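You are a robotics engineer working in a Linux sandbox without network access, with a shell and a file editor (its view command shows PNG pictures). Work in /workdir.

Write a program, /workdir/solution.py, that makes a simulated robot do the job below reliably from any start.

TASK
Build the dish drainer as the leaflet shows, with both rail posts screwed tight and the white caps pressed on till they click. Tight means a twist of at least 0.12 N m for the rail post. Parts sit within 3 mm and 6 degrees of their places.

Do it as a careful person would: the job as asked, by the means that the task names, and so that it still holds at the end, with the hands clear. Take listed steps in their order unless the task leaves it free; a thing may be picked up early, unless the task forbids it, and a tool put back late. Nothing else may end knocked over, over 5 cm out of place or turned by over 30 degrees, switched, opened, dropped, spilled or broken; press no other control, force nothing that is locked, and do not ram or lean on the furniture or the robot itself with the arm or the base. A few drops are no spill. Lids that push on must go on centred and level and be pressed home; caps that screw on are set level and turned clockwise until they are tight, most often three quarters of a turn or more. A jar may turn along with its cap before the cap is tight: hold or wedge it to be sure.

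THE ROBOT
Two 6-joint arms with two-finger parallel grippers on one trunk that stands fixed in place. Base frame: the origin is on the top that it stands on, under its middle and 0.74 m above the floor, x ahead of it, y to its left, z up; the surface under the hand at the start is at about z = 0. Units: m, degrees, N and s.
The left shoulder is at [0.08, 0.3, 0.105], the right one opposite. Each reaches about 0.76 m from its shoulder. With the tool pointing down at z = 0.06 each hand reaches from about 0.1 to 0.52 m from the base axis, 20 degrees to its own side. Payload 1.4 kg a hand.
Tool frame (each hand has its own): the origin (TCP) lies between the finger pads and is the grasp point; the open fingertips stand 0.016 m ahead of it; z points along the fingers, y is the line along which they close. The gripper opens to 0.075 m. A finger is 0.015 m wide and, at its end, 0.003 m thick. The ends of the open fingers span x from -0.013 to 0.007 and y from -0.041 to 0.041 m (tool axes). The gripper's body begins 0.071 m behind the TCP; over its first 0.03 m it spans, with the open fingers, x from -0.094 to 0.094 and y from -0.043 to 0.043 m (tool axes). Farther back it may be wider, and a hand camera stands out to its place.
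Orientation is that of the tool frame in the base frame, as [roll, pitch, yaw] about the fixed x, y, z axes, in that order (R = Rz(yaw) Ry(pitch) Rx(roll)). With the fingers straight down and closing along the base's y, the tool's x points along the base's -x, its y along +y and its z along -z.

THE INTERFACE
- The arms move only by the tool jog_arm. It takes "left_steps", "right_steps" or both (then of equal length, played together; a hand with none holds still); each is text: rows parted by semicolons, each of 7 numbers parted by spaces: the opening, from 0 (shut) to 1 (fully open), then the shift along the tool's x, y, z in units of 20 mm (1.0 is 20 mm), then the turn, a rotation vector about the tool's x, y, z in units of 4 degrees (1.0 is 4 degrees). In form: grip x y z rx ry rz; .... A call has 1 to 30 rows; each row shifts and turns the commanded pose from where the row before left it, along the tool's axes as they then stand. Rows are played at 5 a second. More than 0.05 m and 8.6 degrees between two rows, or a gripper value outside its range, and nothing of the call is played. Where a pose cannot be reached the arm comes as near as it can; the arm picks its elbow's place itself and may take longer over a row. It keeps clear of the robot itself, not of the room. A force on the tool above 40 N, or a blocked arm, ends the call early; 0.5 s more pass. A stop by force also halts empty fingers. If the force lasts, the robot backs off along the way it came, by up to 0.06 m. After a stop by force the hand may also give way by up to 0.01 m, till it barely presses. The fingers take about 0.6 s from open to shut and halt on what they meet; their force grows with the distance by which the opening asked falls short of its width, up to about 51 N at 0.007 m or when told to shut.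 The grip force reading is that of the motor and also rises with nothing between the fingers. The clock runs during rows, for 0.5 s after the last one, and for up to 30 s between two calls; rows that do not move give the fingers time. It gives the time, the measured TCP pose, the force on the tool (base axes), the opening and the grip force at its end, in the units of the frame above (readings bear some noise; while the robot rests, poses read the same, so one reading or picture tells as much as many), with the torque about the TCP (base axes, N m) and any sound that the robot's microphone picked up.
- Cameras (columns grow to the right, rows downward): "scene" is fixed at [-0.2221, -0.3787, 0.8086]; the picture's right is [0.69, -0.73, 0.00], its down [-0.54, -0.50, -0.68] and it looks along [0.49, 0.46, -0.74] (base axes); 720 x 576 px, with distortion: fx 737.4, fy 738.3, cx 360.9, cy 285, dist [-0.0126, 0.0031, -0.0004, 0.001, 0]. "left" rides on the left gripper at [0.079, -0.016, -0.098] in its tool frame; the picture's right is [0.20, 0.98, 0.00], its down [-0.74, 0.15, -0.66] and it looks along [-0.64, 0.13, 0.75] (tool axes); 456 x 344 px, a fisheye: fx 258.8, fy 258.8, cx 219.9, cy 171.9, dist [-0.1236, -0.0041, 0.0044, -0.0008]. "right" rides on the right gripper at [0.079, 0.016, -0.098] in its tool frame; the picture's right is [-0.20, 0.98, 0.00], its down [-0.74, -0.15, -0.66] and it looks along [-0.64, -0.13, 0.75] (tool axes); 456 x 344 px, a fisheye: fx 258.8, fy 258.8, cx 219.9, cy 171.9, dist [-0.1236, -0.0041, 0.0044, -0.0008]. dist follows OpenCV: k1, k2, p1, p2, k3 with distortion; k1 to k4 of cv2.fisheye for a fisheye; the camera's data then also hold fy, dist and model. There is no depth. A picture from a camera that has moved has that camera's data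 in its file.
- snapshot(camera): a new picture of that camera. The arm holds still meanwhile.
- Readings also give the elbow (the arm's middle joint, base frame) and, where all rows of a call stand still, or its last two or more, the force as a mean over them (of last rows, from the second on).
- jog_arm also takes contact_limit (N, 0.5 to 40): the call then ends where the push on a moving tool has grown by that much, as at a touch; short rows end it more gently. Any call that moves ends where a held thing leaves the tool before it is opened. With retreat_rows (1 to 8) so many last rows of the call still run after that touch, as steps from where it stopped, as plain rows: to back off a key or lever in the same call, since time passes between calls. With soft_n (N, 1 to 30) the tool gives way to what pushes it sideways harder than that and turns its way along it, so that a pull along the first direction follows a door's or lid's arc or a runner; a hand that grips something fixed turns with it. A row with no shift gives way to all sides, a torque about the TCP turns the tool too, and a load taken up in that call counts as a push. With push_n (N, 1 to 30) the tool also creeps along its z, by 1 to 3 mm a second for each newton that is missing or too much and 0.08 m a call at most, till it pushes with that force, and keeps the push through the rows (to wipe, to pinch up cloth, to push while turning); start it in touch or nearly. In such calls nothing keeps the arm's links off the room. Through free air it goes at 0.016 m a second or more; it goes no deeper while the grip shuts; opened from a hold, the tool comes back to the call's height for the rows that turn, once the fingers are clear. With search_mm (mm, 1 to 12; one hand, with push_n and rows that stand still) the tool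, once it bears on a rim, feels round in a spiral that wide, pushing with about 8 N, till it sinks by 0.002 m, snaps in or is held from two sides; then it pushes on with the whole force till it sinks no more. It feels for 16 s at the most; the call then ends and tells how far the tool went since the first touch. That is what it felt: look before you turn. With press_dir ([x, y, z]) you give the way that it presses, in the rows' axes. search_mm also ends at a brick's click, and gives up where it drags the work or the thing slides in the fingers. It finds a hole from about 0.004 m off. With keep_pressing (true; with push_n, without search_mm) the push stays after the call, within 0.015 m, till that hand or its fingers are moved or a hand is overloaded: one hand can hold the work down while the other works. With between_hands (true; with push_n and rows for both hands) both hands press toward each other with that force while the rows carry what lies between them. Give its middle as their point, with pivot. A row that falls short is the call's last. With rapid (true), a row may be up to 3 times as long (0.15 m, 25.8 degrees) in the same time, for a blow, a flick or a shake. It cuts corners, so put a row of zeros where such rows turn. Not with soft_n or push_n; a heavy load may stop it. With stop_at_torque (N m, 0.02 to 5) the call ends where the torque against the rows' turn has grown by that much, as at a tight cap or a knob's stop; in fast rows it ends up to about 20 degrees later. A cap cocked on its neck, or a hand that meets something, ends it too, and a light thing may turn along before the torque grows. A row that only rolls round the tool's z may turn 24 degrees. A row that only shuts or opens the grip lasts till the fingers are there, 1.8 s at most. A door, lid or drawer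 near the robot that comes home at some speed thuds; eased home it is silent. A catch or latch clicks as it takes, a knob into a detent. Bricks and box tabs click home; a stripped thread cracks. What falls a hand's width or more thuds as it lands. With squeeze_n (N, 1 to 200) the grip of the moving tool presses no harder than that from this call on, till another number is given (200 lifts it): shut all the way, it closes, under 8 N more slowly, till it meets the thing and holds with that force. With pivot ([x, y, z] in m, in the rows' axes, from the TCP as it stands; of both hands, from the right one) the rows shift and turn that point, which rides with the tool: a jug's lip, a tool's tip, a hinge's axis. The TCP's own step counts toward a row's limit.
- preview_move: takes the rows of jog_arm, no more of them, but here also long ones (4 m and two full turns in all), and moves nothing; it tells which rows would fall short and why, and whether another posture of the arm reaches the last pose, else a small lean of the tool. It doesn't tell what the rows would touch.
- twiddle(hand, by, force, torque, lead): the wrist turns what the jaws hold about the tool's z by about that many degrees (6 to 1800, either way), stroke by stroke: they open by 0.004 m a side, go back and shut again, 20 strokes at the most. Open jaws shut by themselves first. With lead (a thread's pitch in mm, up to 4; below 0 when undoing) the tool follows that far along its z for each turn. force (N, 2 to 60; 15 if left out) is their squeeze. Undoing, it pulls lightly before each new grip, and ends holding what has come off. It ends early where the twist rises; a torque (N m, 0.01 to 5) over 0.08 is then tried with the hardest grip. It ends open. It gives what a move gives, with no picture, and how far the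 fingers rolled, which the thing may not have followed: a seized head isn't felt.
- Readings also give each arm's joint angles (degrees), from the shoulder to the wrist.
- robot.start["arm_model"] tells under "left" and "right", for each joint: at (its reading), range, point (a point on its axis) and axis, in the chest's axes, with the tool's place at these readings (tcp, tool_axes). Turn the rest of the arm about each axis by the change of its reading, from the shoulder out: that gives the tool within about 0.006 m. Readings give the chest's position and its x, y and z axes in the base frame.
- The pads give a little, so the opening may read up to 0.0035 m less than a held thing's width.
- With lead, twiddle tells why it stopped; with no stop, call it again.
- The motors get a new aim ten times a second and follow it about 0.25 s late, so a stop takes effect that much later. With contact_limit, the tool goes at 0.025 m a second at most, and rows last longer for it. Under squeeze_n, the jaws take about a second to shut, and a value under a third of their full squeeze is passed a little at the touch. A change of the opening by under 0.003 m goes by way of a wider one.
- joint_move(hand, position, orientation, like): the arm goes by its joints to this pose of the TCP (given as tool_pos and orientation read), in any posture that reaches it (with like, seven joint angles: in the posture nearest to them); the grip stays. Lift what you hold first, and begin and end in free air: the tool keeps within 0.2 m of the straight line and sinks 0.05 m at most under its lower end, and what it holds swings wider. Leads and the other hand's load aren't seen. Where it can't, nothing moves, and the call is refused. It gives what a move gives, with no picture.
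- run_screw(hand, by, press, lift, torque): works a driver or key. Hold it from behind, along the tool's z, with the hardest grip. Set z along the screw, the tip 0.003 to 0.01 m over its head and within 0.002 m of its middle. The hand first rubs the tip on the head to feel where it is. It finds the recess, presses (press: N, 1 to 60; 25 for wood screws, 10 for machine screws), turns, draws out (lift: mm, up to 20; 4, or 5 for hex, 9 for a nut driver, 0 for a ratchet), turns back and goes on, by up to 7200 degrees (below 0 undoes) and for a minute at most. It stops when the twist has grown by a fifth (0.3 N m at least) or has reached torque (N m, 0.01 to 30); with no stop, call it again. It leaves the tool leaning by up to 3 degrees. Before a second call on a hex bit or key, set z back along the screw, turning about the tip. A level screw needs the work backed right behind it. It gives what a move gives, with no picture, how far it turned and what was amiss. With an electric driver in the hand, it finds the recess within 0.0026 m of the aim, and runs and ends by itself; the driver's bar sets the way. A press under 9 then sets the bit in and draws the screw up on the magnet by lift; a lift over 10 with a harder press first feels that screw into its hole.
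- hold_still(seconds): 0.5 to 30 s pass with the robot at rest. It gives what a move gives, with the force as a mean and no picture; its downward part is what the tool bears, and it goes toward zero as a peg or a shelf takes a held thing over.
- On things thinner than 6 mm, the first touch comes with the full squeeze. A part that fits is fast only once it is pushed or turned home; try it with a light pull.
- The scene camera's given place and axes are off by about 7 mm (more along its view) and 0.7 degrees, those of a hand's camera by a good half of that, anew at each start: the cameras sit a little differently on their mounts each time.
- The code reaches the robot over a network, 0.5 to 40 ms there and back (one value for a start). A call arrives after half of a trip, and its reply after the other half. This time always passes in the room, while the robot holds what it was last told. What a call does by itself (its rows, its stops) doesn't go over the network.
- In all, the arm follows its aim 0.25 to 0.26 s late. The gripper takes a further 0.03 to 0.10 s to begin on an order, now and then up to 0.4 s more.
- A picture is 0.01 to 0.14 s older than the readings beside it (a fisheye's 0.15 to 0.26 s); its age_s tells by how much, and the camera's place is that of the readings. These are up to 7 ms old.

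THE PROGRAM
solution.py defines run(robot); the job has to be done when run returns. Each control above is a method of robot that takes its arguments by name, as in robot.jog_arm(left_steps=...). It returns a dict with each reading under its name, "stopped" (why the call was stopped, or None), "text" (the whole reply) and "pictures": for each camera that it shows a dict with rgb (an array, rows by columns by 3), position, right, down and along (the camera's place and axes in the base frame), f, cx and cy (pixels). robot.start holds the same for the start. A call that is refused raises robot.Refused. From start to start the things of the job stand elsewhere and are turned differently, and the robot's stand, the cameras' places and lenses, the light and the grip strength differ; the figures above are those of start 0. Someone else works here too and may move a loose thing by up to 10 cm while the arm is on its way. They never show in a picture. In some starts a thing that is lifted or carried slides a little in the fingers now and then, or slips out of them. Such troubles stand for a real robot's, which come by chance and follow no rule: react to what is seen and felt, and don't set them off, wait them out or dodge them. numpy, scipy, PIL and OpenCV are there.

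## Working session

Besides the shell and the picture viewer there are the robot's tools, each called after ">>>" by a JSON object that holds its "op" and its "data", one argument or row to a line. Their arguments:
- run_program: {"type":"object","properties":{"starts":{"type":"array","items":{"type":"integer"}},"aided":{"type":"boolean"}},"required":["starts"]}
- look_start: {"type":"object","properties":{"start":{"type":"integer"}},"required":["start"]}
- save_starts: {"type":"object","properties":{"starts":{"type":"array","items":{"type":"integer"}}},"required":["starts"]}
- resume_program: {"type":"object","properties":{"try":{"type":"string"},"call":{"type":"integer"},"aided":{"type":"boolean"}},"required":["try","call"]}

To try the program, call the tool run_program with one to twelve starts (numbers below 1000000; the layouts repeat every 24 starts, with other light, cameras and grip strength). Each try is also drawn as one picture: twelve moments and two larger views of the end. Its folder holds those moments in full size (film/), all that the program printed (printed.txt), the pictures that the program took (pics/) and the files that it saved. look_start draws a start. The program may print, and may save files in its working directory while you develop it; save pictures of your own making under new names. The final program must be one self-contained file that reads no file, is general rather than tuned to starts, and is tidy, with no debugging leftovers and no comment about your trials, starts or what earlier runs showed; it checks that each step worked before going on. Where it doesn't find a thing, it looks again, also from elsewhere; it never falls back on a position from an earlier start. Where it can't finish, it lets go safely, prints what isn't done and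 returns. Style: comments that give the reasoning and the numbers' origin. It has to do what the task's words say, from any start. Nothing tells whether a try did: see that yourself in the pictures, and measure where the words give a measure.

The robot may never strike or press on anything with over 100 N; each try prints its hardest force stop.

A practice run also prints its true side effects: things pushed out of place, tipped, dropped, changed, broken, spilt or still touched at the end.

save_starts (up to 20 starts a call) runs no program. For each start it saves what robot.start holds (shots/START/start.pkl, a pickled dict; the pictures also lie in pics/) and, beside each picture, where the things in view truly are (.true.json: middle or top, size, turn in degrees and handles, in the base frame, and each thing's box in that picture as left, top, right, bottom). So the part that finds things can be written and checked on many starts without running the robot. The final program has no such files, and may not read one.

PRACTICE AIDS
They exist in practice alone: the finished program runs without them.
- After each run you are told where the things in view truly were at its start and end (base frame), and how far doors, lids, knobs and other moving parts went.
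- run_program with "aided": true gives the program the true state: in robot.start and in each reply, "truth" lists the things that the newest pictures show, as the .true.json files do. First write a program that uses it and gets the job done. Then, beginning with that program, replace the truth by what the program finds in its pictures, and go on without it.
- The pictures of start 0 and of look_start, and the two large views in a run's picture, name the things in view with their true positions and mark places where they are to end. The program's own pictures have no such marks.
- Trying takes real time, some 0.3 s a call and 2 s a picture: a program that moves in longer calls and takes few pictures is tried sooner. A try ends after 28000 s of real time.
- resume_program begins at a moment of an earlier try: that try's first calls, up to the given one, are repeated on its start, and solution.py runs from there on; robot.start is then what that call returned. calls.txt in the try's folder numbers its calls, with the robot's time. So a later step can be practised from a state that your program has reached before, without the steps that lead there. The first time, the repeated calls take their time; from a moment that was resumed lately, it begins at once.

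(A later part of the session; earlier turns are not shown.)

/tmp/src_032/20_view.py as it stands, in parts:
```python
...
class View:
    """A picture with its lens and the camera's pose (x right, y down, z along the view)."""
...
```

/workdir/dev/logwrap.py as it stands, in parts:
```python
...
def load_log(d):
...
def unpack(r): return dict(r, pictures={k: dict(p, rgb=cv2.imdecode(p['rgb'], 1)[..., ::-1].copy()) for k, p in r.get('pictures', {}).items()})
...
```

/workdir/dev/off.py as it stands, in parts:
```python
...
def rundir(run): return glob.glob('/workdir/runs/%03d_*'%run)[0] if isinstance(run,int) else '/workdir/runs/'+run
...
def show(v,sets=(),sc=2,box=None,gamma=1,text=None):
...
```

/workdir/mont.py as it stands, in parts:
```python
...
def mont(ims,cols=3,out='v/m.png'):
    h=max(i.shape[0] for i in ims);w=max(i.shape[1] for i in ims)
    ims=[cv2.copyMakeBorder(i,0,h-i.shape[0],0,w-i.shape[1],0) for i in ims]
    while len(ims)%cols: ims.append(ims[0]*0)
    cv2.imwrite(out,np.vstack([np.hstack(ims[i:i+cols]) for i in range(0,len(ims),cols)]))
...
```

```bash
cd /workdir && python3 - <<'E'
exec(open('dev/off.py').read())
ims=[]
for r,ns in ((25,(879,902)),(30,(865,335)),(5,(872,896)),(37,(930,955))):
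    L=load_log(rundir(f'032_start{r}'))
    for n in ns: ims.append(show(View(list(unpack(L[n][2])['pictures'].values())[0]),sc=1,text=f'{r} {n}',gamma=.8))
mont(ims,4)
E
dev/t.sh 032_start30 309 362 | cut -c1-170 | grep -v "base \|fallen"; cat src/70_find.py
```

```text
[310] cloth rail left pitch -22.00 cost 5.85 [ 76.3 190.5 8.11] to [388.87 129.24 151. ] t 592.70
[314] sight cloth rail 0.00 [ 76.3 190.5 8.11] [-0. -0.] [ 0.07 -0.01]
Setback: the cloth rail does not show where it was.
[314] locate cloth rail [ 76.3 190.5 8.11]
[328] sight cloth rail 0.00 [ 76.3 190.5 8.11] [-0. -0.] [ 0.07 -0.01]
[328] guess cloth rail 0.53 0.96 [ 89.76 254.79 8.15] [ 0. -0. 1.]
[332] cloth rail left pitch -22.00 cost 12.45 [ 89.76 254.79 8.15] to [388.87 129.24 151. ] t 622.60
[335] sight cloth rail nan [ 89.76 254.79 8.15] [0. 0.] [ 0.12 -0. ]
[336] settle 0 [-2.92 2.23 -3.09] [ 0.09 0.59 0.82 -0.68 0.13 -0.22]
[337] settle 1 [-3.51 1.53 -3. ] [-0.16 0.48 0.87 -0.68 -0.02 -0.09]
[338] settle 2 [-3.38 1.41 -2.72] [-0.07 0.18 0.92 -0.63 0.02 0.34]
[340] at [ 0.2 -0.32 8.53] tips 9.16 [ 5.1 0.1 14.2]
[341] gripped 23.50 55.80
[345] held 0.79 [-0.34 -6.98 -0.01] [-0.01 0.03 0.91]
[345] offer side -1 (-5, 0) give [ 1.06 -2.22 4.55] [6.46 3.73] lever 29.49 K [-0.08 0.22 0.35]
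[346] settle 0 [-0.32 -0.14 -1.64] [-0.11 0.04 0.22 -0.17 0.19 -0.1 ]
[347] end [-3.96 -0.02 1.56] [-10.59 0.27] [3.2 0.24 3.7 ]
[348] end [ 0.99 2.8 -1.41] [-9.58 -0.57] [-6.61 -0.68 -0.9 ]
[349] end [ 0.57 3.7 -17.84] [ 0.56 -1.56] [-1.12 -0.98 2.1 ]
[350] pressed 6.00 [0.6 3.81 0.95] [-0.44 -0.3 ] [ 2.3 -0.5 3.7] False
[354] seated 0.91 [-0.11 -0. -2.69] [ 0.15 -0.05]


# ---------------------------------------------------------------- looking

LOOK_OPENING = 30 * MM
# The part of the table that the hands can work on, and the grain of maps of it.
WORK_AREA, CELL = np.array([(-0.15, 0.63), (-0.45, 0.63)]), 2.5 * MM
# How far a thing may be from where it is expected: shifts, then turns, in base axes.
LEVEL = np.array([10 * MM, 10 * MM, 0.3 * MM, 0.2 * DEG, 0.2 * DEG, 5 * DEG])
ASKEW = np.array([10 * MM, 10 * MM, 8 * MM, 7 * DEG, 7 * DEG, 5 * DEG])
STANDING = np.array([MM, MM, 0.3 * MM, 0.7 * DEG, 0.7 * DEG, 0.1 * DEG])


class Eyes:
    """Chooses where to look from, keeps the pictures, and finds things in them."""

    def __init__(self, world, pictures):
        self.world, self.views, self.calibration = world, [], None
        self.stances, self.windows, self.grey = {}, {}, {}
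        for arm in world.arms:
            q = world.random.uniform([-110, -45, 35, -10, -55, -105], [110, 60, 150, 82, 55, 105], (40000, 6)) * DEG
            q = q[(arm.frames(q)[-1] @ arm.mount)[:, 2, 2] < -0.45]
            centres, radii = arm.balls(q, LOOK_OPENING)
            self.stances[arm] = q[(world.distances(centres, world.unseen, 0.1) - radii).min(1) > CLEARANCE + 5 * MM]
            self.windows[arm] = arm.view(pictures[arm.side], LOOK_OPENING)

    def look(self, arm):
        view = arm.look()
        view.limbs = limbs(self.world.other(arm)) + limbs(arm, arm.q)[:2]
        self.views = self.views[-40:] + [view]
        return view

    def prospect(self, arm, q, points):
        """How well (0 to 1) each point shows from these joints. What stands in the way counts for a single stance."""
        camera, window = arm.true_pose(q) @ arm.mount, self.windows[arm]
        local, eye = apply(inverse(camera), points), camera[..., :3, 3]
        # From 0.25 m straight above, a pixel is about a millimetre, which is enough for any part.
        sharpness = 0.25 ** 2 * (eye[..., 2:] - points[:, 2]) / norm(local) ** 3
        quality = np.sqrt(np.clip(sharpness, 0, 1)) * window.shows(window.lens(local))
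        if q.ndim == 1:
            things = self.world.things + limbs(self.world.other(arm))
            quality *= self.world.depths(eye, unit(points - eye), things) > norm(local) - 0.025
        return quality

    def tour(self, points, count, known=(), arm=None):
        """Takes the pictures that add most to the known ones about the points, from stances unlike recent ones."""
        arms = [arm] if arm else [arm for arm in self.world.arms if not arm.held]
        need, chosen, offers = np.ones(len(points)), {arm: [] for arm in arms}, {}
        for view in known:
            need *= 1 - 0.65 * self.prospect(view.arm, view.q, points)
        for arm in arms:
            q = self.stances[arm]
            q = q[self.world.clearance(arm, q) > CLEARANCE + 5 * MM]
            offers[arm] = q, self.prospect(arm, q, points)
        for _ in range(count):
            ranked = []
            for arm, (q, quality) in offers.items():
                earlier = np.array([PARKED] + chosen[arm] + [view.q for view in self.views[-20:] if view.arm is arm])
                novelty = np.minimum(sweep(q[:, None], earlier).min(1) / 0.18, 1)
                for k in np.argsort(-novelty * (quality @ need))[:12]:
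                    shown = self.prospect(arm, q[k], points)
                    ranked.append((novelty[k] * shown @ need, arm, q[k], shown))
            _, arm, q, shown = max(ranked, key=lambda offer: offer[0])
            chosen[arm].append(q)
            need *= 1 - 0.65 * shown
        views = []
        for arm, stances in sorted(chosen.items(), key=lambda each: -sweep(each[0].q, PARKED)):
            while stances:
                self.world.go(arm, stances.pop(sweep(np.array(stances), arm.q).argmin()), LOOK_OPENING)
                views.append(self.look(arm))
        return views

    def calibrate(self, views):
        """Learns the arms' errors and the base's place from those pictures that show its pattern of holes."""
        sightings = [(view, *match_holes(view)) for view in views]
        sightings = sorted([(view, inverse(view.pose) @ T, T, count) for view, T, count in sightings if count >= 7],
                           key=lambda sighting: -sighting[3])

        def agreeing(place):
            return [s for s in sightings if norm(apply(s[2], HOLES) - apply(place, HOLES)).max() < 0.08]

        if not sightings:
            return 0
        sightings = max((agreeing(s[2]) for s in sightings), key=len)
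        if self.calibration is None:
            self.calibration = Calibration(self.world.arms, sightings[0][2])
        for view, relative, _, _ in sightings:
            self.calibration.update(view, *fit_board(view, view.pose @ relative)[:2])
        for view in self.views:
            view.pose = view.arm.true_pose(view.q) @ view.arm.mount
        return len(sightings)

    def balance(self):
        """Takes each camera's colour of the grey table, which fills most of the space near the robot."""
        points = grid(np.arange(0, 0.25, 0.01), np.arange(-0.2, 0.2, 0.01), [0.0])
        for arm in self.world.arms:
            spots = [(view, view.project(points)) for view in self.views if view.arm is arm]
            self.grey[arm] = np.median(np.concatenate([sample(v.smooth, at)[v.shows(at)] for v, at in spots]), 0)

    def shades(self, view):
        """Red, green and blue as logarithms of ratios to the table's grey; their differences do not change with the light."""
        return cv2.split(np.log((view.smooth + 4) / (self.grey[view.arm] + 4)).astype(np.float32))

    def likeness(self, view, colour):
        """How much each pixel has a colour, from 0 to 1.

        Red over blue is about 0.5 on both woods, 0.13 on paper and 0.05 on the caps; green over red is 0.2 on the holders.
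        """
        (red, green, blue), patch = self.shades(view), np.ones((5, 5))
        if colour in ("wood", "dark wood"):
            return ramp(red - blue, 0.12, 0.45)
        if colour == "green":
            return ramp(green - red, 0.03, 0.16) * ramp(green - blue, 0.02, 0.08)
        if colour == "white":
            return ramp(blue, -0.4, 0.8)
        if colour == "steel":
            return ramp(green - cv2.erode(green, patch), 0.1, 0.5) * ramp(green, -0.9, -0.4) * ramp(red - blue, 0.35, 0.2)
        busy = ramp(cv2.morphologyEx(green, cv2.MORPH_GRADIENT, patch), 0.12, 0.25)
        other = np.maximum(busy, ramp(green, -0.8, -1.1)) * ramp(np.abs(red - green), 0.15, 0.08)
        return cv2.morphologyEx(other, cv2.MORPH_CLOSE, np.ones((13, 13)))

    def novelty(self, view, colour):
        """How much each pixel looks like a fallen part, and unlike the bare ground; not a number where there is no such."""
        world, (base,) = self.world, self.world.of(BASE)
        rays = view.rays(grid(*[np.arange(1, size, 3) for size in view.size]))
        board = apply(inverse(base.pose), view.eye + rays * (BOARD[2] - view.eye[2]) / np.minimum(rays[:, 2:], -1e-3))
        # Wood and white also stand out on the holders and on the robot's plates.
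        others = [thing for thing in world.things if thing not in (world.table, base)
                  and (colour == "steel" or thing.kind in GRIPS or thing.kind.half[2] > BASE.half[2])]
        free = np.isinf(world.depths(view.eye, rays, others + view.limbs, 3 * MM))
        plain = np.isinf(world.depths(view.eye, rays, [base, world.unseen[-1]], 3 * MM))
        wooden = ((np.abs(board[:, :2]) < BASE.half[:2] - 3 * MM).all(1) & (norm(board[:, None] - HOLES).min(1) > 10 * MM)
                  & (np.abs(norm(board - RECESS) - RECESS_RADIUS + 4 * MM) > 8 * MM))
        plain, wooden = [view.open * cv2.resize((free & mask).reshape(view.size[0] // 3, -1).T.astype(np.float32), view.size)
                         for mask in (plain, wooden)]
        red, green, _ = self.shades(view)
        on_plain = on_wood = self.likeness(view, "anything" if colour == "steel" else colour)
        if colour == "wood":
            # On its own kind of wood, a round part is a bright ridge between shadows.
            on_wood = 5 * (green - cv2.GaussianBlur(green * wooden, (0, 0), 8) / (cv2.GaussianBlur(wooden, (0, 0), 8) + 1e-3))
        elif colour == "dark wood":
            on_wood = ramp(red - green - np.sum((red - green) * wooden) / (wooden.sum() + 1), 0.01, 0.07)
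        elif colour == "steel":
            on_wood = 1 - self.likeness(view, "wood")
        return np.where(plain > 0.5, on_plain, np.where(wooden > 0.5, np.clip(on_wood, -0.7, 0.7), np.nan))

    def in_sight(self, view, points, ignore=(), swell=1.5 * MM):
        things = [thing for thing in self.world.things if thing is not self.world.table and thing not in ignore]
        depths = self.world.depths(view.eye, unit(points - view.eye), things + view.limbs, swell)
        return view.shows(view.project(points)) & (depths > norm(points - view.eye))

    def darker(self, points, size, views):
        """Which of the points has the darkest spot within a patch of this size round it."""
        total = np.zeros(len(points))
        for view in views:
            scale = view.focal[0] / norm(points[0] - view.eye)
            if self.in_sight(view, points).all():
                total += scale * sample(cv2.erode(self.shades(view)[0], np.ones([int(size * scale) | 1] * 2)), view.project(points))
        trace('  darker', total / 1000)
        return total.argmin()

    def cap_posture(self, ground, views):
        """How a cap lies on this spot, by its shading: it is the brighter the more it faces up, and its mouth is dark."""
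        upright, side, overturned = CAP.rests()
        places = pose(ground) @ np.r_[[upright, overturned], spin(2, np.arange(0, 360, 10) * DEG) @ side]
        body, total = Solid(0, 19, 21), np.zeros(len(places))
        for view in views:
            if self.in_sight(view, ground + circle(8 * MM, 4, 15 * MM)).all():
                scale, pixel = view.focal[0] / norm(ground - view.eye), view.project(ground + CAP.middle)
                near, wide = [pixel + scale * MM * grid(*[np.arange(-n, n + 1)] * 2).reshape(2 * n + 1, -1, 2) for n in (16, 22)]
                seen = sample(self.shades(view)[2], wide)
                for k, T in enumerate(places):
                    eye, rays = apply(inverse(T), view.eye), view.rays(near) @ T[:3, :3]
                    depth = body.entry(eye, rays, 0)
                    hit = eye + np.minimum(depth, 1)[..., None] * rays
                    radius = norm(hit[..., :2])
                    up = np.where(radius > 10.4 * MM, hit[..., :2] @ T[2, :2] / radius, np.sign(hit[..., 2] - MM) * T[2, 2])
                    shade = np.where((radius < 6.5 * MM) & (hit[..., 2] < MM), -0.4, up) * np.isfinite(depth)
                    total[k] += scale * cv2.matchTemplate(seen, shade.astype(np.float32), cv2.TM_CCOEFF_NORMED).max()
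        trace('  posture', np.r_[total[:2], total[2:].max(), total[2 + (total[2:].argmax() + 18) % 36]] / (total.max() + 1e-9))
        # Of the many ways to lie, one always comes within a hundredth or two of an upright cap's looks.
        return places[0 if total[0] >= 0.98 * total.max() else total.argmax()]

    def top_view(self, images, z):
        """A map of the work area at height z, as the mean of an image for each view."""
        xs, ys = [np.arange(low, high, 4 * CELL) + 1.5 * CELL for low, high in WORK_AREA]
        points, total, weights = grid(xs, ys, [z]), 0, 0.05

        def fine(values):
            return cv2.resize(values.reshape(len(xs), len(ys), -1).astype(np.float32), None, fx=4, fy=4)

        for view, image in images.items():
            rays, pixels = points - view.eye, view.project(points)
            weight = np.clip(0.25 ** 2 * -rays[:, 2] / norm(rays) ** 3, 0, 1) * view.shows(pixels)
            weight[weight > 0] *= self.in_sight(view, points[weight > 0], swell=4 * MM)
            values = cv2.remap(image, fine(pixels), None, cv2.INTER_LINEAR)
            total, weights = total + fine(weight) * np.nan_to_num(values), weights + fine(weight) * np.isfinite(values)
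        return total / weights

    def guesses(self, kind, rest, images, count, background=0.0):
        """The likeliest poses of a thing that rests so: its cross-section is slid and turned over the top view."""
        middle, standing = apply(rest, kind.middle)[2], kind.round and abs(rest[2, 2]) > 0.9
        picture = self.top_view(images, middle + (0.97 * kind.half[2] if standing else 0.5 * kind.half[1] * kind.round))
        picture, cells = picture * (1 - background), int(norm(kind.half) / CELL) + 5
        section = grid(*[np.arange(-cells, cells + 1) * CELL] * 2, [middle]).reshape(2 * cells + 1, -1, 3)
        yaws, scores = np.arange(0, 1 if standing else 180, 4) * DEG, []
        for yaw in yaws:
            local = apply(spin(2, -yaw), section)
            distance, across = kind.solids[0].distance(apply(inverse(rest), local)), local[..., 0 if kind.round else 1]
            if kind is CUP and standing:
                distance = np.abs(distance + MM) - 3 * MM
            inside, band = distance < 0, (distance > 2 * MM) & (distance < 10 * MM)
            # Unlike the edge of a shadow or of the table, a rod stands out toward both its sides and toward its ends.
            sectors = np.sign(across) * (np.abs(across) > kind.half[1]) * (kind in (RAIL, *RODS))
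            kernels = [inside / inside.sum() - part / part.sum() for part in (band & (sectors == k) for k in np.unique(sectors))]
            scores.append(np.min([cv2.filter2D(picture, -1, kernel, borderType=cv2.BORDER_REPLICATE) for kernel in kernels], 0))
        best, turns, found = np.max(scores, 0), np.argmax(scores, 0), []
        for _ in range(count):
            i, j = np.unravel_index(best.argmax(), best.shape)
            found.append((best[i, j], flat_pose(*(WORK_AREA[:, 0] + np.array([i, j]) * CELL), yaws[turns[i, j]]) @ rest))
            cv2.circle(best, (int(j), int(i)), int(max(kind.half.max(), 0.018) / CELL), -1.0, -1)
        return [(score, place) for score, place in found if score > 0.14]

    def fit(self, thing, views, search, spread=LEVEL, plain=False, frame=None, ahead=0.0):
        """The thing's pose by its outline in these pictures, and the share of the outline in sight that edges confirm.

        It is searched so far along x and y round its expected place, or round a point ahead of that along x.
        A frame gives other axes, and another pivot, for the search and the spread. With plain, edges of any colour count.
        Out of sight, the share is not a number.
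        """
        T, kind, jobs = thing.pose, thing.kind, []
        for view in views:
            # Colour is no help with steel, nor with wood in front of the wooden base.
            backed = np.isfinite(self.world.depths(view.eye, unit(thing.middle - view.eye), self.world.of(BASE)))
            colourless = plain or kind is CUP or (kind is not BASE and "wood" in kind.colour and backed)
            outline = kind.outline(T, view.eye, colourless)
            usable = self.in_sight(view, outline[0], [thing])
            if usable.mean() > 0.2:
                jobs.append((view, [part[usable] for part in outline], None if colourless else self.likeness(view, kind.colour)))
        if not jobs:
            return T, np.nan
        if frame is None:
            frame = pose(T[:3, 3] if abs(T[2, 2]) > 0.8 else thing.middle)
        search = np.broadcast_to(search, 2)
        pitch = max(1.2 * MM, np.sqrt(search.prod()) / 18)
        steps = grid(*[np.linspace(-1, 1, 2 * max(int(far / pitch), 1) + 1) for far in search])
        shifts = steps * search + [ahead, 0]
        scores = sum(contrast(view, outline, shifts @ frame[:3, :2].T, likeness) for view, outline, likeness in jobs)
        start = np.r_[shifts[(scores - 0.15 * np.abs(scores) * norm(shifts / search)).argmax()], np.zeros(4)]

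        def moved(x):
            return frame @ nudge(x) @ inverse(frame)

        # Each picture's own pose is good to a millimetre or two, which limits its say among several. A single
        # picture is the hand's own, and then the thing is wanted where that hand will find it.
        doubt = np.array([1.2 * MM] * 3 + [0.4 * DEG] * 3)
        loose = norm(np.c_[spread, doubt, start / 3])
        weights, total, confirmed = np.diag(np.hypot(spread, start / 3) ** -2), 0, 0
        for view, outline, likeness in jobs:
            x, information, hits = fit_edges(view, lambda y: placed(moved(y), outline), loose, likeness, start=start)
            weight = np.linalg.solve(np.eye(6) + information * doubt ** 2, information) * (hits.sum() / (len(hits) + 3)) ** 2
            weights, total, confirmed = weights + weight, total + weight @ x, confirmed + hits.sum()
        if len(jobs) > 1:
            x = np.linalg.solve(weights, total)
        return moved(x) @ T, confirmed / (3 + sum(len(job[1][0]) for job in jobs))
```

View /workdir/v/m.png

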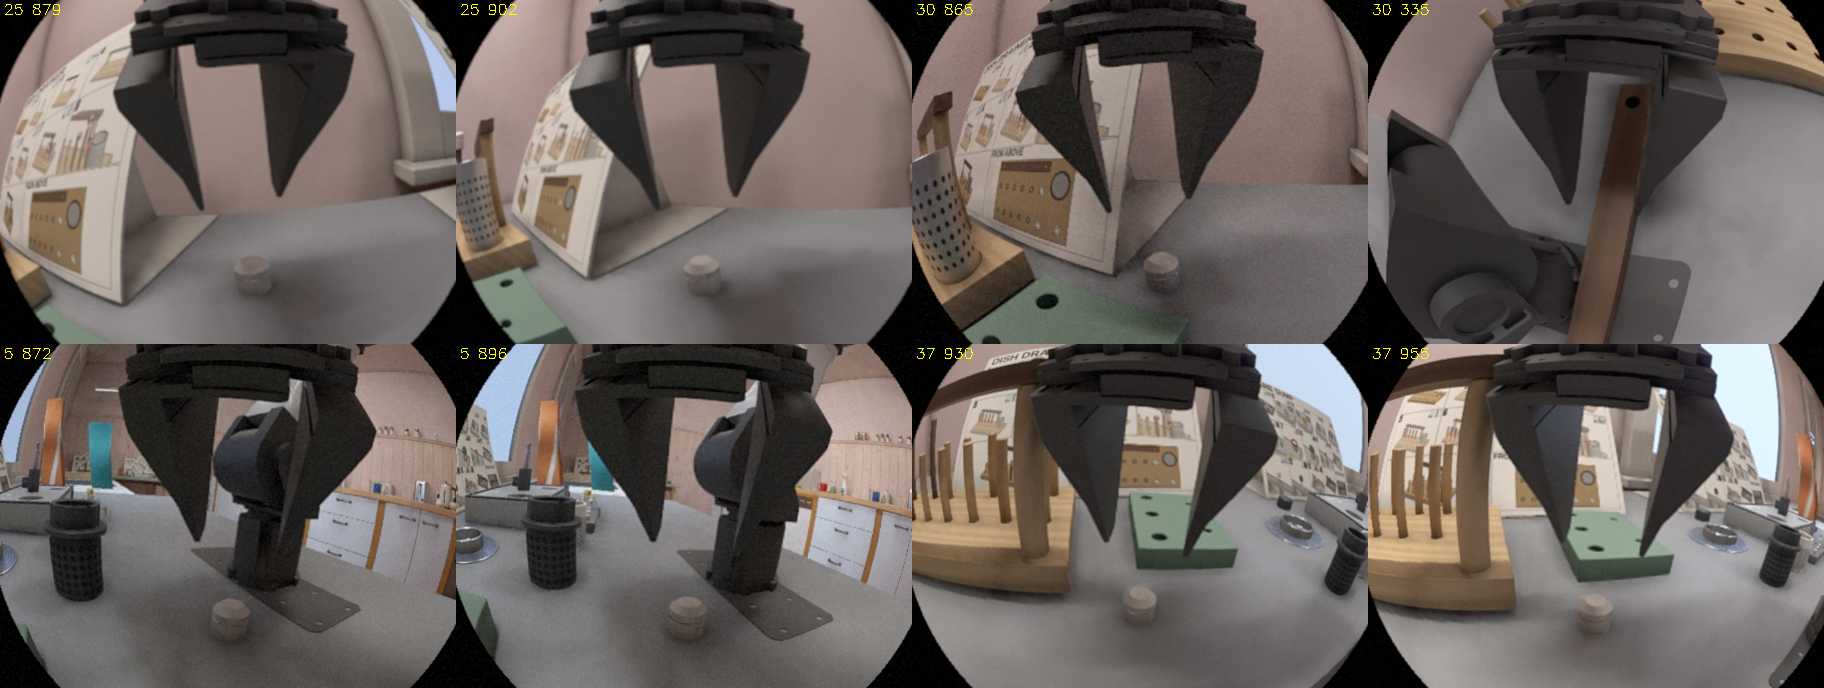

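```bash
cd /workdir && (ls -d runs/032_start{25,30,5,37,26,68} | OMP_NUM_THREADS=1 xargs -P2 -n1 python3 dev/rep.py > /tmp/rep032.txt 2>&1 &) ; cat src/60_world.py; cat dev/ed.py; cat dev/smoke.py
```

```text
# ---------------------------------------------------------------- the room, and ways through it

# Friction and lag leave a travelling hand up to about a centimetre off its path.
CLEARANCE = 18 * MM
FAR = 40 * MM
BRUSH = 3 * MM      # by how much a finger may brush a neighbour aside in a tight spot
# About how far the hand's outer parts go when a joint turns by a radian.
JOINT_SWEEP = np.array([0.35, 0.35, 0.3, 0.22, 0.18, 0.1])


def sweep(a, b):
    return norm((a - b) * JOINT_SWEEP)


def wall(y):
    return obstacle(shift(y=y + 0.5), 0, 2000, 3000, 1000)


class World:
    """All that is known to be in the room, and how to move the arms among it."""

    def __init__(self, robot):
        self.arms = [Arm(robot, side) for side in ("left", "right")]
        self.random, self.latest = np.random.default_rng(0), (None, None)
        self.table = obstacle(pose(), -100, 0, 3000, 3000)
        # The robot's own fixed parts: a mast that leans back between the arms, and each arm's foot and plate.
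        mast = shift(z=0.1) @ spin(1, -27 * DEG)
        self.things = [self.table, obstacle(pose(), 0, 120, 110), obstacle(mast, 0, 700, 96)]
        for arm in self.arms:
            self.things += [obstacle(pose(arm.foot), 0, 130, 100), obstacle(pose(arm.foot), 0, 6, 74, 204)]
        # By its own readings, the robot also refuses to enter at least these spaces (mapped with preview_move).
        self.barred = self.things[1:3] + [obstacle(pose(arm.foot), *sizes) for arm in self.arms
                                          for sizes in ((0, 66, 78, 218), (50, 135, 122))]
        # Space that the arms keep out of until they have looked: all that is lower than the tallest part,
        # the far side where the leaflet stands, and all to the left of where the left arm starts.
        self.unseen = [obstacle(pose(), 0, 165, 3000, 3000),
                       obstacle(shift(x=0.39) @ spin(1, LEAFLET_LEAN) @ shift(x=0.2), 0, 300, 400, 3000), wall(0.39)]

    def of(self, *kinds):
        return [thing for thing in self.things if thing.kind in kinds]

    def add(self, thing):
        self.things.append(thing)
        return thing

    @contextmanager
    def without(self, *things):
        """Takes things out of the room for a while, so that they hide nothing."""
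        everything, self.things = self.things, [thing for thing in self.things if thing not in things]
        yield
        self.things = everything

    def other(self, arm):
        return self.arms[1 - self.arms.index(arm)]

    def distances(self, points, things, within):
        """The distance from each point to the nearest of these things, or about `within` if that is less."""
        flat = points.reshape(-1, 3)
        x, y, z = np.ascontiguousarray(flat.T)
        least, most, nearest = flat.min(0), flat.max(0), np.full(len(flat), within)
        for thing in things:
            T = thing.pose
            for solid in thing.kind.solids:
                middle, half = apply(T, solid.middle), np.abs(T[:3, :3]) @ solid.half + within
                if (middle - half < most).all() and (middle + half > least).all():
                    near = np.flatnonzero((np.abs(z - middle[2]) < half[2]) & (np.abs(y - middle[1]) < half[1]))
                    near = near[np.abs(x[near] - middle[0]) < half[0]]
                    nearest[near] = np.minimum(nearest[near], solid.distance((flat[near] - T[:3, 3]) @ T[:3, :3]))
        return nearest.reshape(points.shape[:-1])

    def around(self, arm, ignore=()):
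        """What an arm must keep off. One arm works at a time, and the other is parked meanwhile."""
        things = [thing for thing in self.things if thing is not arm.held and thing not in ignore]
        return things + self.unseen + limbs(self.other(arm))

    def gaps(self, arm, q, opening, ignore=()):
        """The free space round each of the arm's balls, for each row of joint angles."""
        centres, radii = arm.balls(q, opening)
        gaps = self.distances(centres, self.around(arm, ignore), LINK_RADIUS + FAR)
        shoulder, *_, tool = arm.frames(q)
        hand = apply(tool @ inverse(arm.true_pose(q)), centres[:, LINK_BALLS:])
        upper = apply(inverse(shoulder), hand)
        upper[..., 2] -= np.clip(upper[..., 2], 0, arm.lengths[0])
        upper = norm(upper) - LINK_RADIUS
        upper[:, 1:1 + len(HAND_BALLS)] -= 12 * MM
        gaps[:, LINK_BALLS:] = np.min([gaps[:, LINK_BALLS:], upper, self.distances(hand, self.barred, LINK_RADIUS + FAR)], 0)
        return np.minimum(gaps - radii, FAR)

    def clearance(self, arm, q):
        """The least free space round the arm and what it holds."""
        gaps = self.gaps(arm, q, max(arm.width, arm.opening)).min(1)
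        if arm.held:
            skin = apply(arm.true_pose(q) @ arm.held.local, arm.held.kind.skin())
            gaps = np.minimum(gaps, self.distances(skin, self.around(arm), FAR).min(1))
        return gaps

    def depths(self, eye, rays, things, swell=0.0):
        """How far each ray runs till it meets one of these things."""
        depths = np.full(rays.shape[:-1], np.inf)
        for thing in things:
            T = thing.pose
            for solid in thing.kind.solids:
                depths = np.minimum(depths, solid.entry((eye - T[:3, 3]) @ T[:3, :3], rays @ T[:3, :3], swell))
        return depths

    def settled(self, kind, rest, place):
        """The pose in which a part rests on what is under this place: flat, or across the edge of something low."""
        middle = apply(place, kind.middle)
        place = flat_pose(*middle[:2], yaw_of(place @ inverse(rest))) @ rest
        middle, skin = apply(place, kind.middle), apply(place, kind.skin(5 * MM))
        skin, heights = skin[skin[:, 2] < 1.5 * MM], np.arange(0, 0.05, MM)
        inside = self.distances(skin * [1, 1, 0] + np.outer(heights - MM / 2, EZ)[:, None], self.things, MM) < 0
        ground = np.zeros(len(skin))
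        for height, solid in zip(heights, inside):
            ground[solid & (height - ground < kind.width)] = height     # it lies under what leaves room for it
        along, slopes = place[:3, 2 if kind.round else 0], np.linspace(-0.5, 0.5, 101)
        rises = (ground - np.outer(slopes, (skin - middle)[:, :2] @ along[:2])).max(1)
        best = (rises + 3 * MM * np.abs(slopes)).argmin()
        return pose(middle) @ nudge(np.r_[rises[best] * EZ, slopes[best] * np.cross(along, EZ)]) @ pose(-middle) @ place

    def shaft(self, arm, q):
        """The way straight up from these joints to where there is room, and the clearance along it."""
        rises = np.arange(0, 0.15, 0.005)
        path = arm.joints_for(shift(z=rises[1:]) @ arm.true_pose(q))
        path = np.r_[[q], path[np.cumprod(arm.room(path) > 2 * DEG) > 0]]
        gaps = np.maximum(self.clearance(arm, path), 0)
        free = np.cumprod(gaps > np.minimum(np.maximum.accumulate(gaps), 5 * MM) - 2 * MM)
        count = 1 + np.where(free, np.minimum(gaps, CLEARANCE) - 0.02 * rises[:len(gaps)], -1).argmax()
        return path[:count], gaps[:count]

    def crawl(self, arm, q, count):
        """A way out of a tight place: of many small steps, always the one that leads to most room and toward parking."""
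        path, step = [q], np.zeros(6)
        while len(path) < count and sweep(path[-1], PARKED) > 0.02:
            steps = unit(2 * step + self.random.normal(size=(80, 6)))
            q = np.clip(path[-1] + 8 * MM * steps / JOINT_SWEEP, *(arm.limits + [2 * DEG, -2 * DEG]).T)
            best = (self.clearance(arm, q) - 0.2 * sweep(q, PARKED)).argmax()
            path, step = path + [q[best]], steps[best]
        return np.array(path), self.clearance(arm, np.array(path))

    def connect(self, arm, ends, count, wanted):
        """A way between two stances that keeps the wanted clearance, and the clearance along it; or None.

        The shortest way over so many random stopovers, most of them higher up, is checked leg by leg;
        a blocked leg is struck out and the search repeated.
        """
        tight = self.clearance(arm, ends)

        def surplus(q, wanted):
            # The ends may be in tight places; from there the demand grows gradually.
            gaps = self.clearance(arm, q)
            return gaps, gaps - np.minimum((tight - 2 * MM + 0.15 * sweep(q[:, None], ends)).min(1), wanted)

        share, size = np.clip(self.random.uniform(-0.4, 1.4, (count, 1)), 0, 1), self.random.uniform(0.15, 1.2, (count, 1))
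        stray = size * DEG * self.random.normal([0, -22, 0, 0, 0, 0], [6, 9, 14, 14, 10, 10], (count, 6))
        nodes = np.clip(ends[0] + share * (ends[1] - ends[0]) + stray, *(arm.limits + [4 * DEG, -4 * DEG]).T)
        nodes = np.r_[ends, nodes[surplus(nodes, wanted + 5 * MM)[1] > 0] if count else nodes]
        lengths, legs = sweep(nodes[:, None], nodes) + 0.04, {}
        for _ in range(1 + count):
            before, chain = dijkstra(lengths, indices=1, return_predecessors=True)[1], [0]
            while before[chain[-1]] >= 0:
                chain.append(before[chain[-1]])
            if len(chain) == 1:
                break
            for i, j in zip(chain, chain[1:]):
                if (i, j) not in legs:
                    q = np.linspace(nodes[i], nodes[j], int(sweep(nodes[i], nodes[j]) / 0.012) + 3)
                    gaps, spare = surplus(q, wanted)
                    if spare.min() < 0:
                        lengths[i, j] = lengths[j, i] = 0
                        break
                    legs[i, j] = q, gaps
            else:
                return join(*[legs[leg] for leg in zip(chain, chain[1:])])
        return None

    def route(self, arm, goal):
        """A free way to the goal, and the clearance along it: a plain one, or one that crawls out of both ends."""
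        if np.isnan(goal).any() or self.clearance(arm, goal[None]) < -BRUSH - MM:
            raise Setback(f"there is no room for the {arm.side} hand")
        for count in (0, 60):
            way = self.connect(arm, np.array([arm.q, goal]), count, CLEARANCE)
            if way:
                return way
        for count, wanted in ((8, CLEARANCE), (20, CLEARANCE), (45, CLEARANCE / 2), (100, CLEARANCE / 3)):
            out, back = self.crawl(arm, arm.q, count), self.crawl(arm, goal, count)
            way = self.connect(arm, np.array([out[0][-1], back[0][-1]]), 60, wanted)
            if way and all(gaps.min() > min(gaps[0] - 2 * MM, wanted) for _, gaps in (out, back)):
                return join(out, way, (back[0][::-1], back[1][::-1]))
        raise Setback(f"there is no free way for the {arm.side} hand")

    @staticmethod
    def paced(arm, q, gaps):
        """Cuts a way into rows that stay under jog_arm's limits, and are shorter where there is little room."""
        T = arm.frames(q)[-1]
        steps = inverse(T[:-1]) @ T[1:]
        rows = np.max([norm(steps[:, :3, 3]) / 0.036, norm(turn_of(steps)) / (7 * DEG),
                       np.abs(np.diff(q, axis=0)).max(1) / (9 * DEG)], 0)
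        clock = np.r_[0, np.cumsum(rows / np.clip(0.12 + 1.3 * gaps[1:] / FAR, 0.12, 1))]
        # Half and quarter rows at the ends keep the hand from swinging past its goal.
        times = np.cumsum(np.r_[0.5, np.ones(int(clock[-1])), 0.5, 0.25, 0.1])
        times *= clock[-1] / times[-1]
        return np.stack([np.interp(times, clock, angles) for angles in q.T], -1)

    def rise(self, arm):
        path, gaps = self.shaft(arm, arm.q)
        if len(path) > 1:
            arm.move(self.paced(arm, path, gaps))

    def park(self, arm):
        if sweep(arm.q, PARKED) > 0.02:
            self.rise(arm)
            arm.move(self.paced(arm, *self.route(arm, PARKED)))

    def go(self, arm, goal, opening=None):
        """Brings an arm up, across, and down to rest at the goal; the other one first withdraws."""
        self.latest = arm, goal
        self.rise(arm)
        self.park(self.other(arm))
        arm.anchor()
        arm.opening = arm.opening if arm.held else opening
        path, gaps = self.shaft(arm, goal)
        arm.move(self.paced(arm, *join(self.route(arm, path[-1]), (path[::-1], gaps[::-1]))), still=2)
def sub(p,a,b,n=1):
    p='/workdir/src/'+p.replace('.py','')+'.py' if not p.startswith('/') else p
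    s=open(p).read();assert s.count(a)>=1,('missing',p,a);assert n is None or s.count(a)==n,('count',s.count(a),a);open(p,'w').write(s.replace(a,b))
def between(p,a,b,new):
    p='/workdir/src/'+p.replace('.py','')+'.py' if not p.startswith('/') else p
    s=open(p).read();assert s.count(a)==1,(s.count(a),a);i=s.index(a);j=s.index(b,i+1) if b else len(s);open(p,'w').write(s[:i]+new+s[j:])
# whole job on the mock with stubbed vision; argv: start, failure rate
exec(open('/workdir/dev/off.py').read());exec(open('/workdir/dev/mw.py').read())
import io,contextlib
s,rate=int(sys.argv[1]),float(sys.argv[2]);R=np.random.default_rng(s);bad=lambda k=1:R.random()<rate*k
Mock.preview_move=lambda s,**k:dict(text='')
_jm=Mock.joint_move;Mock.joint_move=lambda s,like=None,**k:_jm(s,**k)
w,base=mock_world(s);robot=w.arms[0].robot;_W=World;World=lambda r:w;un=w.unseen;w.unseen=_W(robot).unseen;Arm.find_mount=lambda *a:1;job=Job(robot);World=_W;w.unseen=un
job.survey.base=base;job.eyes.calibration=Calibration(w.arms,base.pose);job.eyes.grey={a:np.ones(3)*100 for a in w.arms}
_fit=Eyes.fit
def fit(s,t,*a,**k):
    if R.random()<.1: _fit(s,t,*a,**k)
    return t.pose,(0.2 if bad() else .9)
Eyes.fit=fit
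_sh=Fitter.see_held
def sh(s,arm,v):
    l=arm.held.local
    if R.random()<.3: _sh(s,arm,v)
    arm.held.local=l
Fitter.see_held=sh;Survey.sight_base=lambda s,v:0 if bad(.3) else 1
Arm.grips=lambda s,k:not bad(.3)
def mkf(_f):
  def find(s,kind,views,*a,**k):
    if R.random()<.3: _f(s,kind,views,*a,**k)
    return Thing(kind,flat_pose(*R.uniform([.15,-.2,0],[.22,.2,3]))@kind.rests()[int(R.random()<.3 and kind in(CUP,RAIL))]) if kind in GRIPS else None
  return find
Survey.find=mkf(Survey.find);Survey.find_fallen=mkf(Survey.find_fallen)
_c=Fitter.caught;Fitter.caught=staticmethod(lambda arm:(_c(arm),not bad())[1])
for n in('offer','press','start_thread'):
    def mk(f): return lambda *a:(f(*a),not bad(2))[1]
    setattr(Fitter,n,mk(getattr(Fitter,n)))
Fitter.clicked=lambda s:not bad()
_n=Arm.note
def note(s,r): r=_n(s,r);s.twist=.3*(R.random()<.6);return r
Arm.note=note
o=io.StringIO();t=time.time()
try:
    with contextlib.redirect_stdout(o): m=job.build();job.persist(job.withdraw)
finally:
    open(f'/tmp/smoke{s}.txt','w').write(o.getvalue())
import collections;print(m,robot.st['clock'],len(robot.log),time.time()-t,collections.Counter(l for l in o.getvalue().split('\n') if l.startswith('Setb')))
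```

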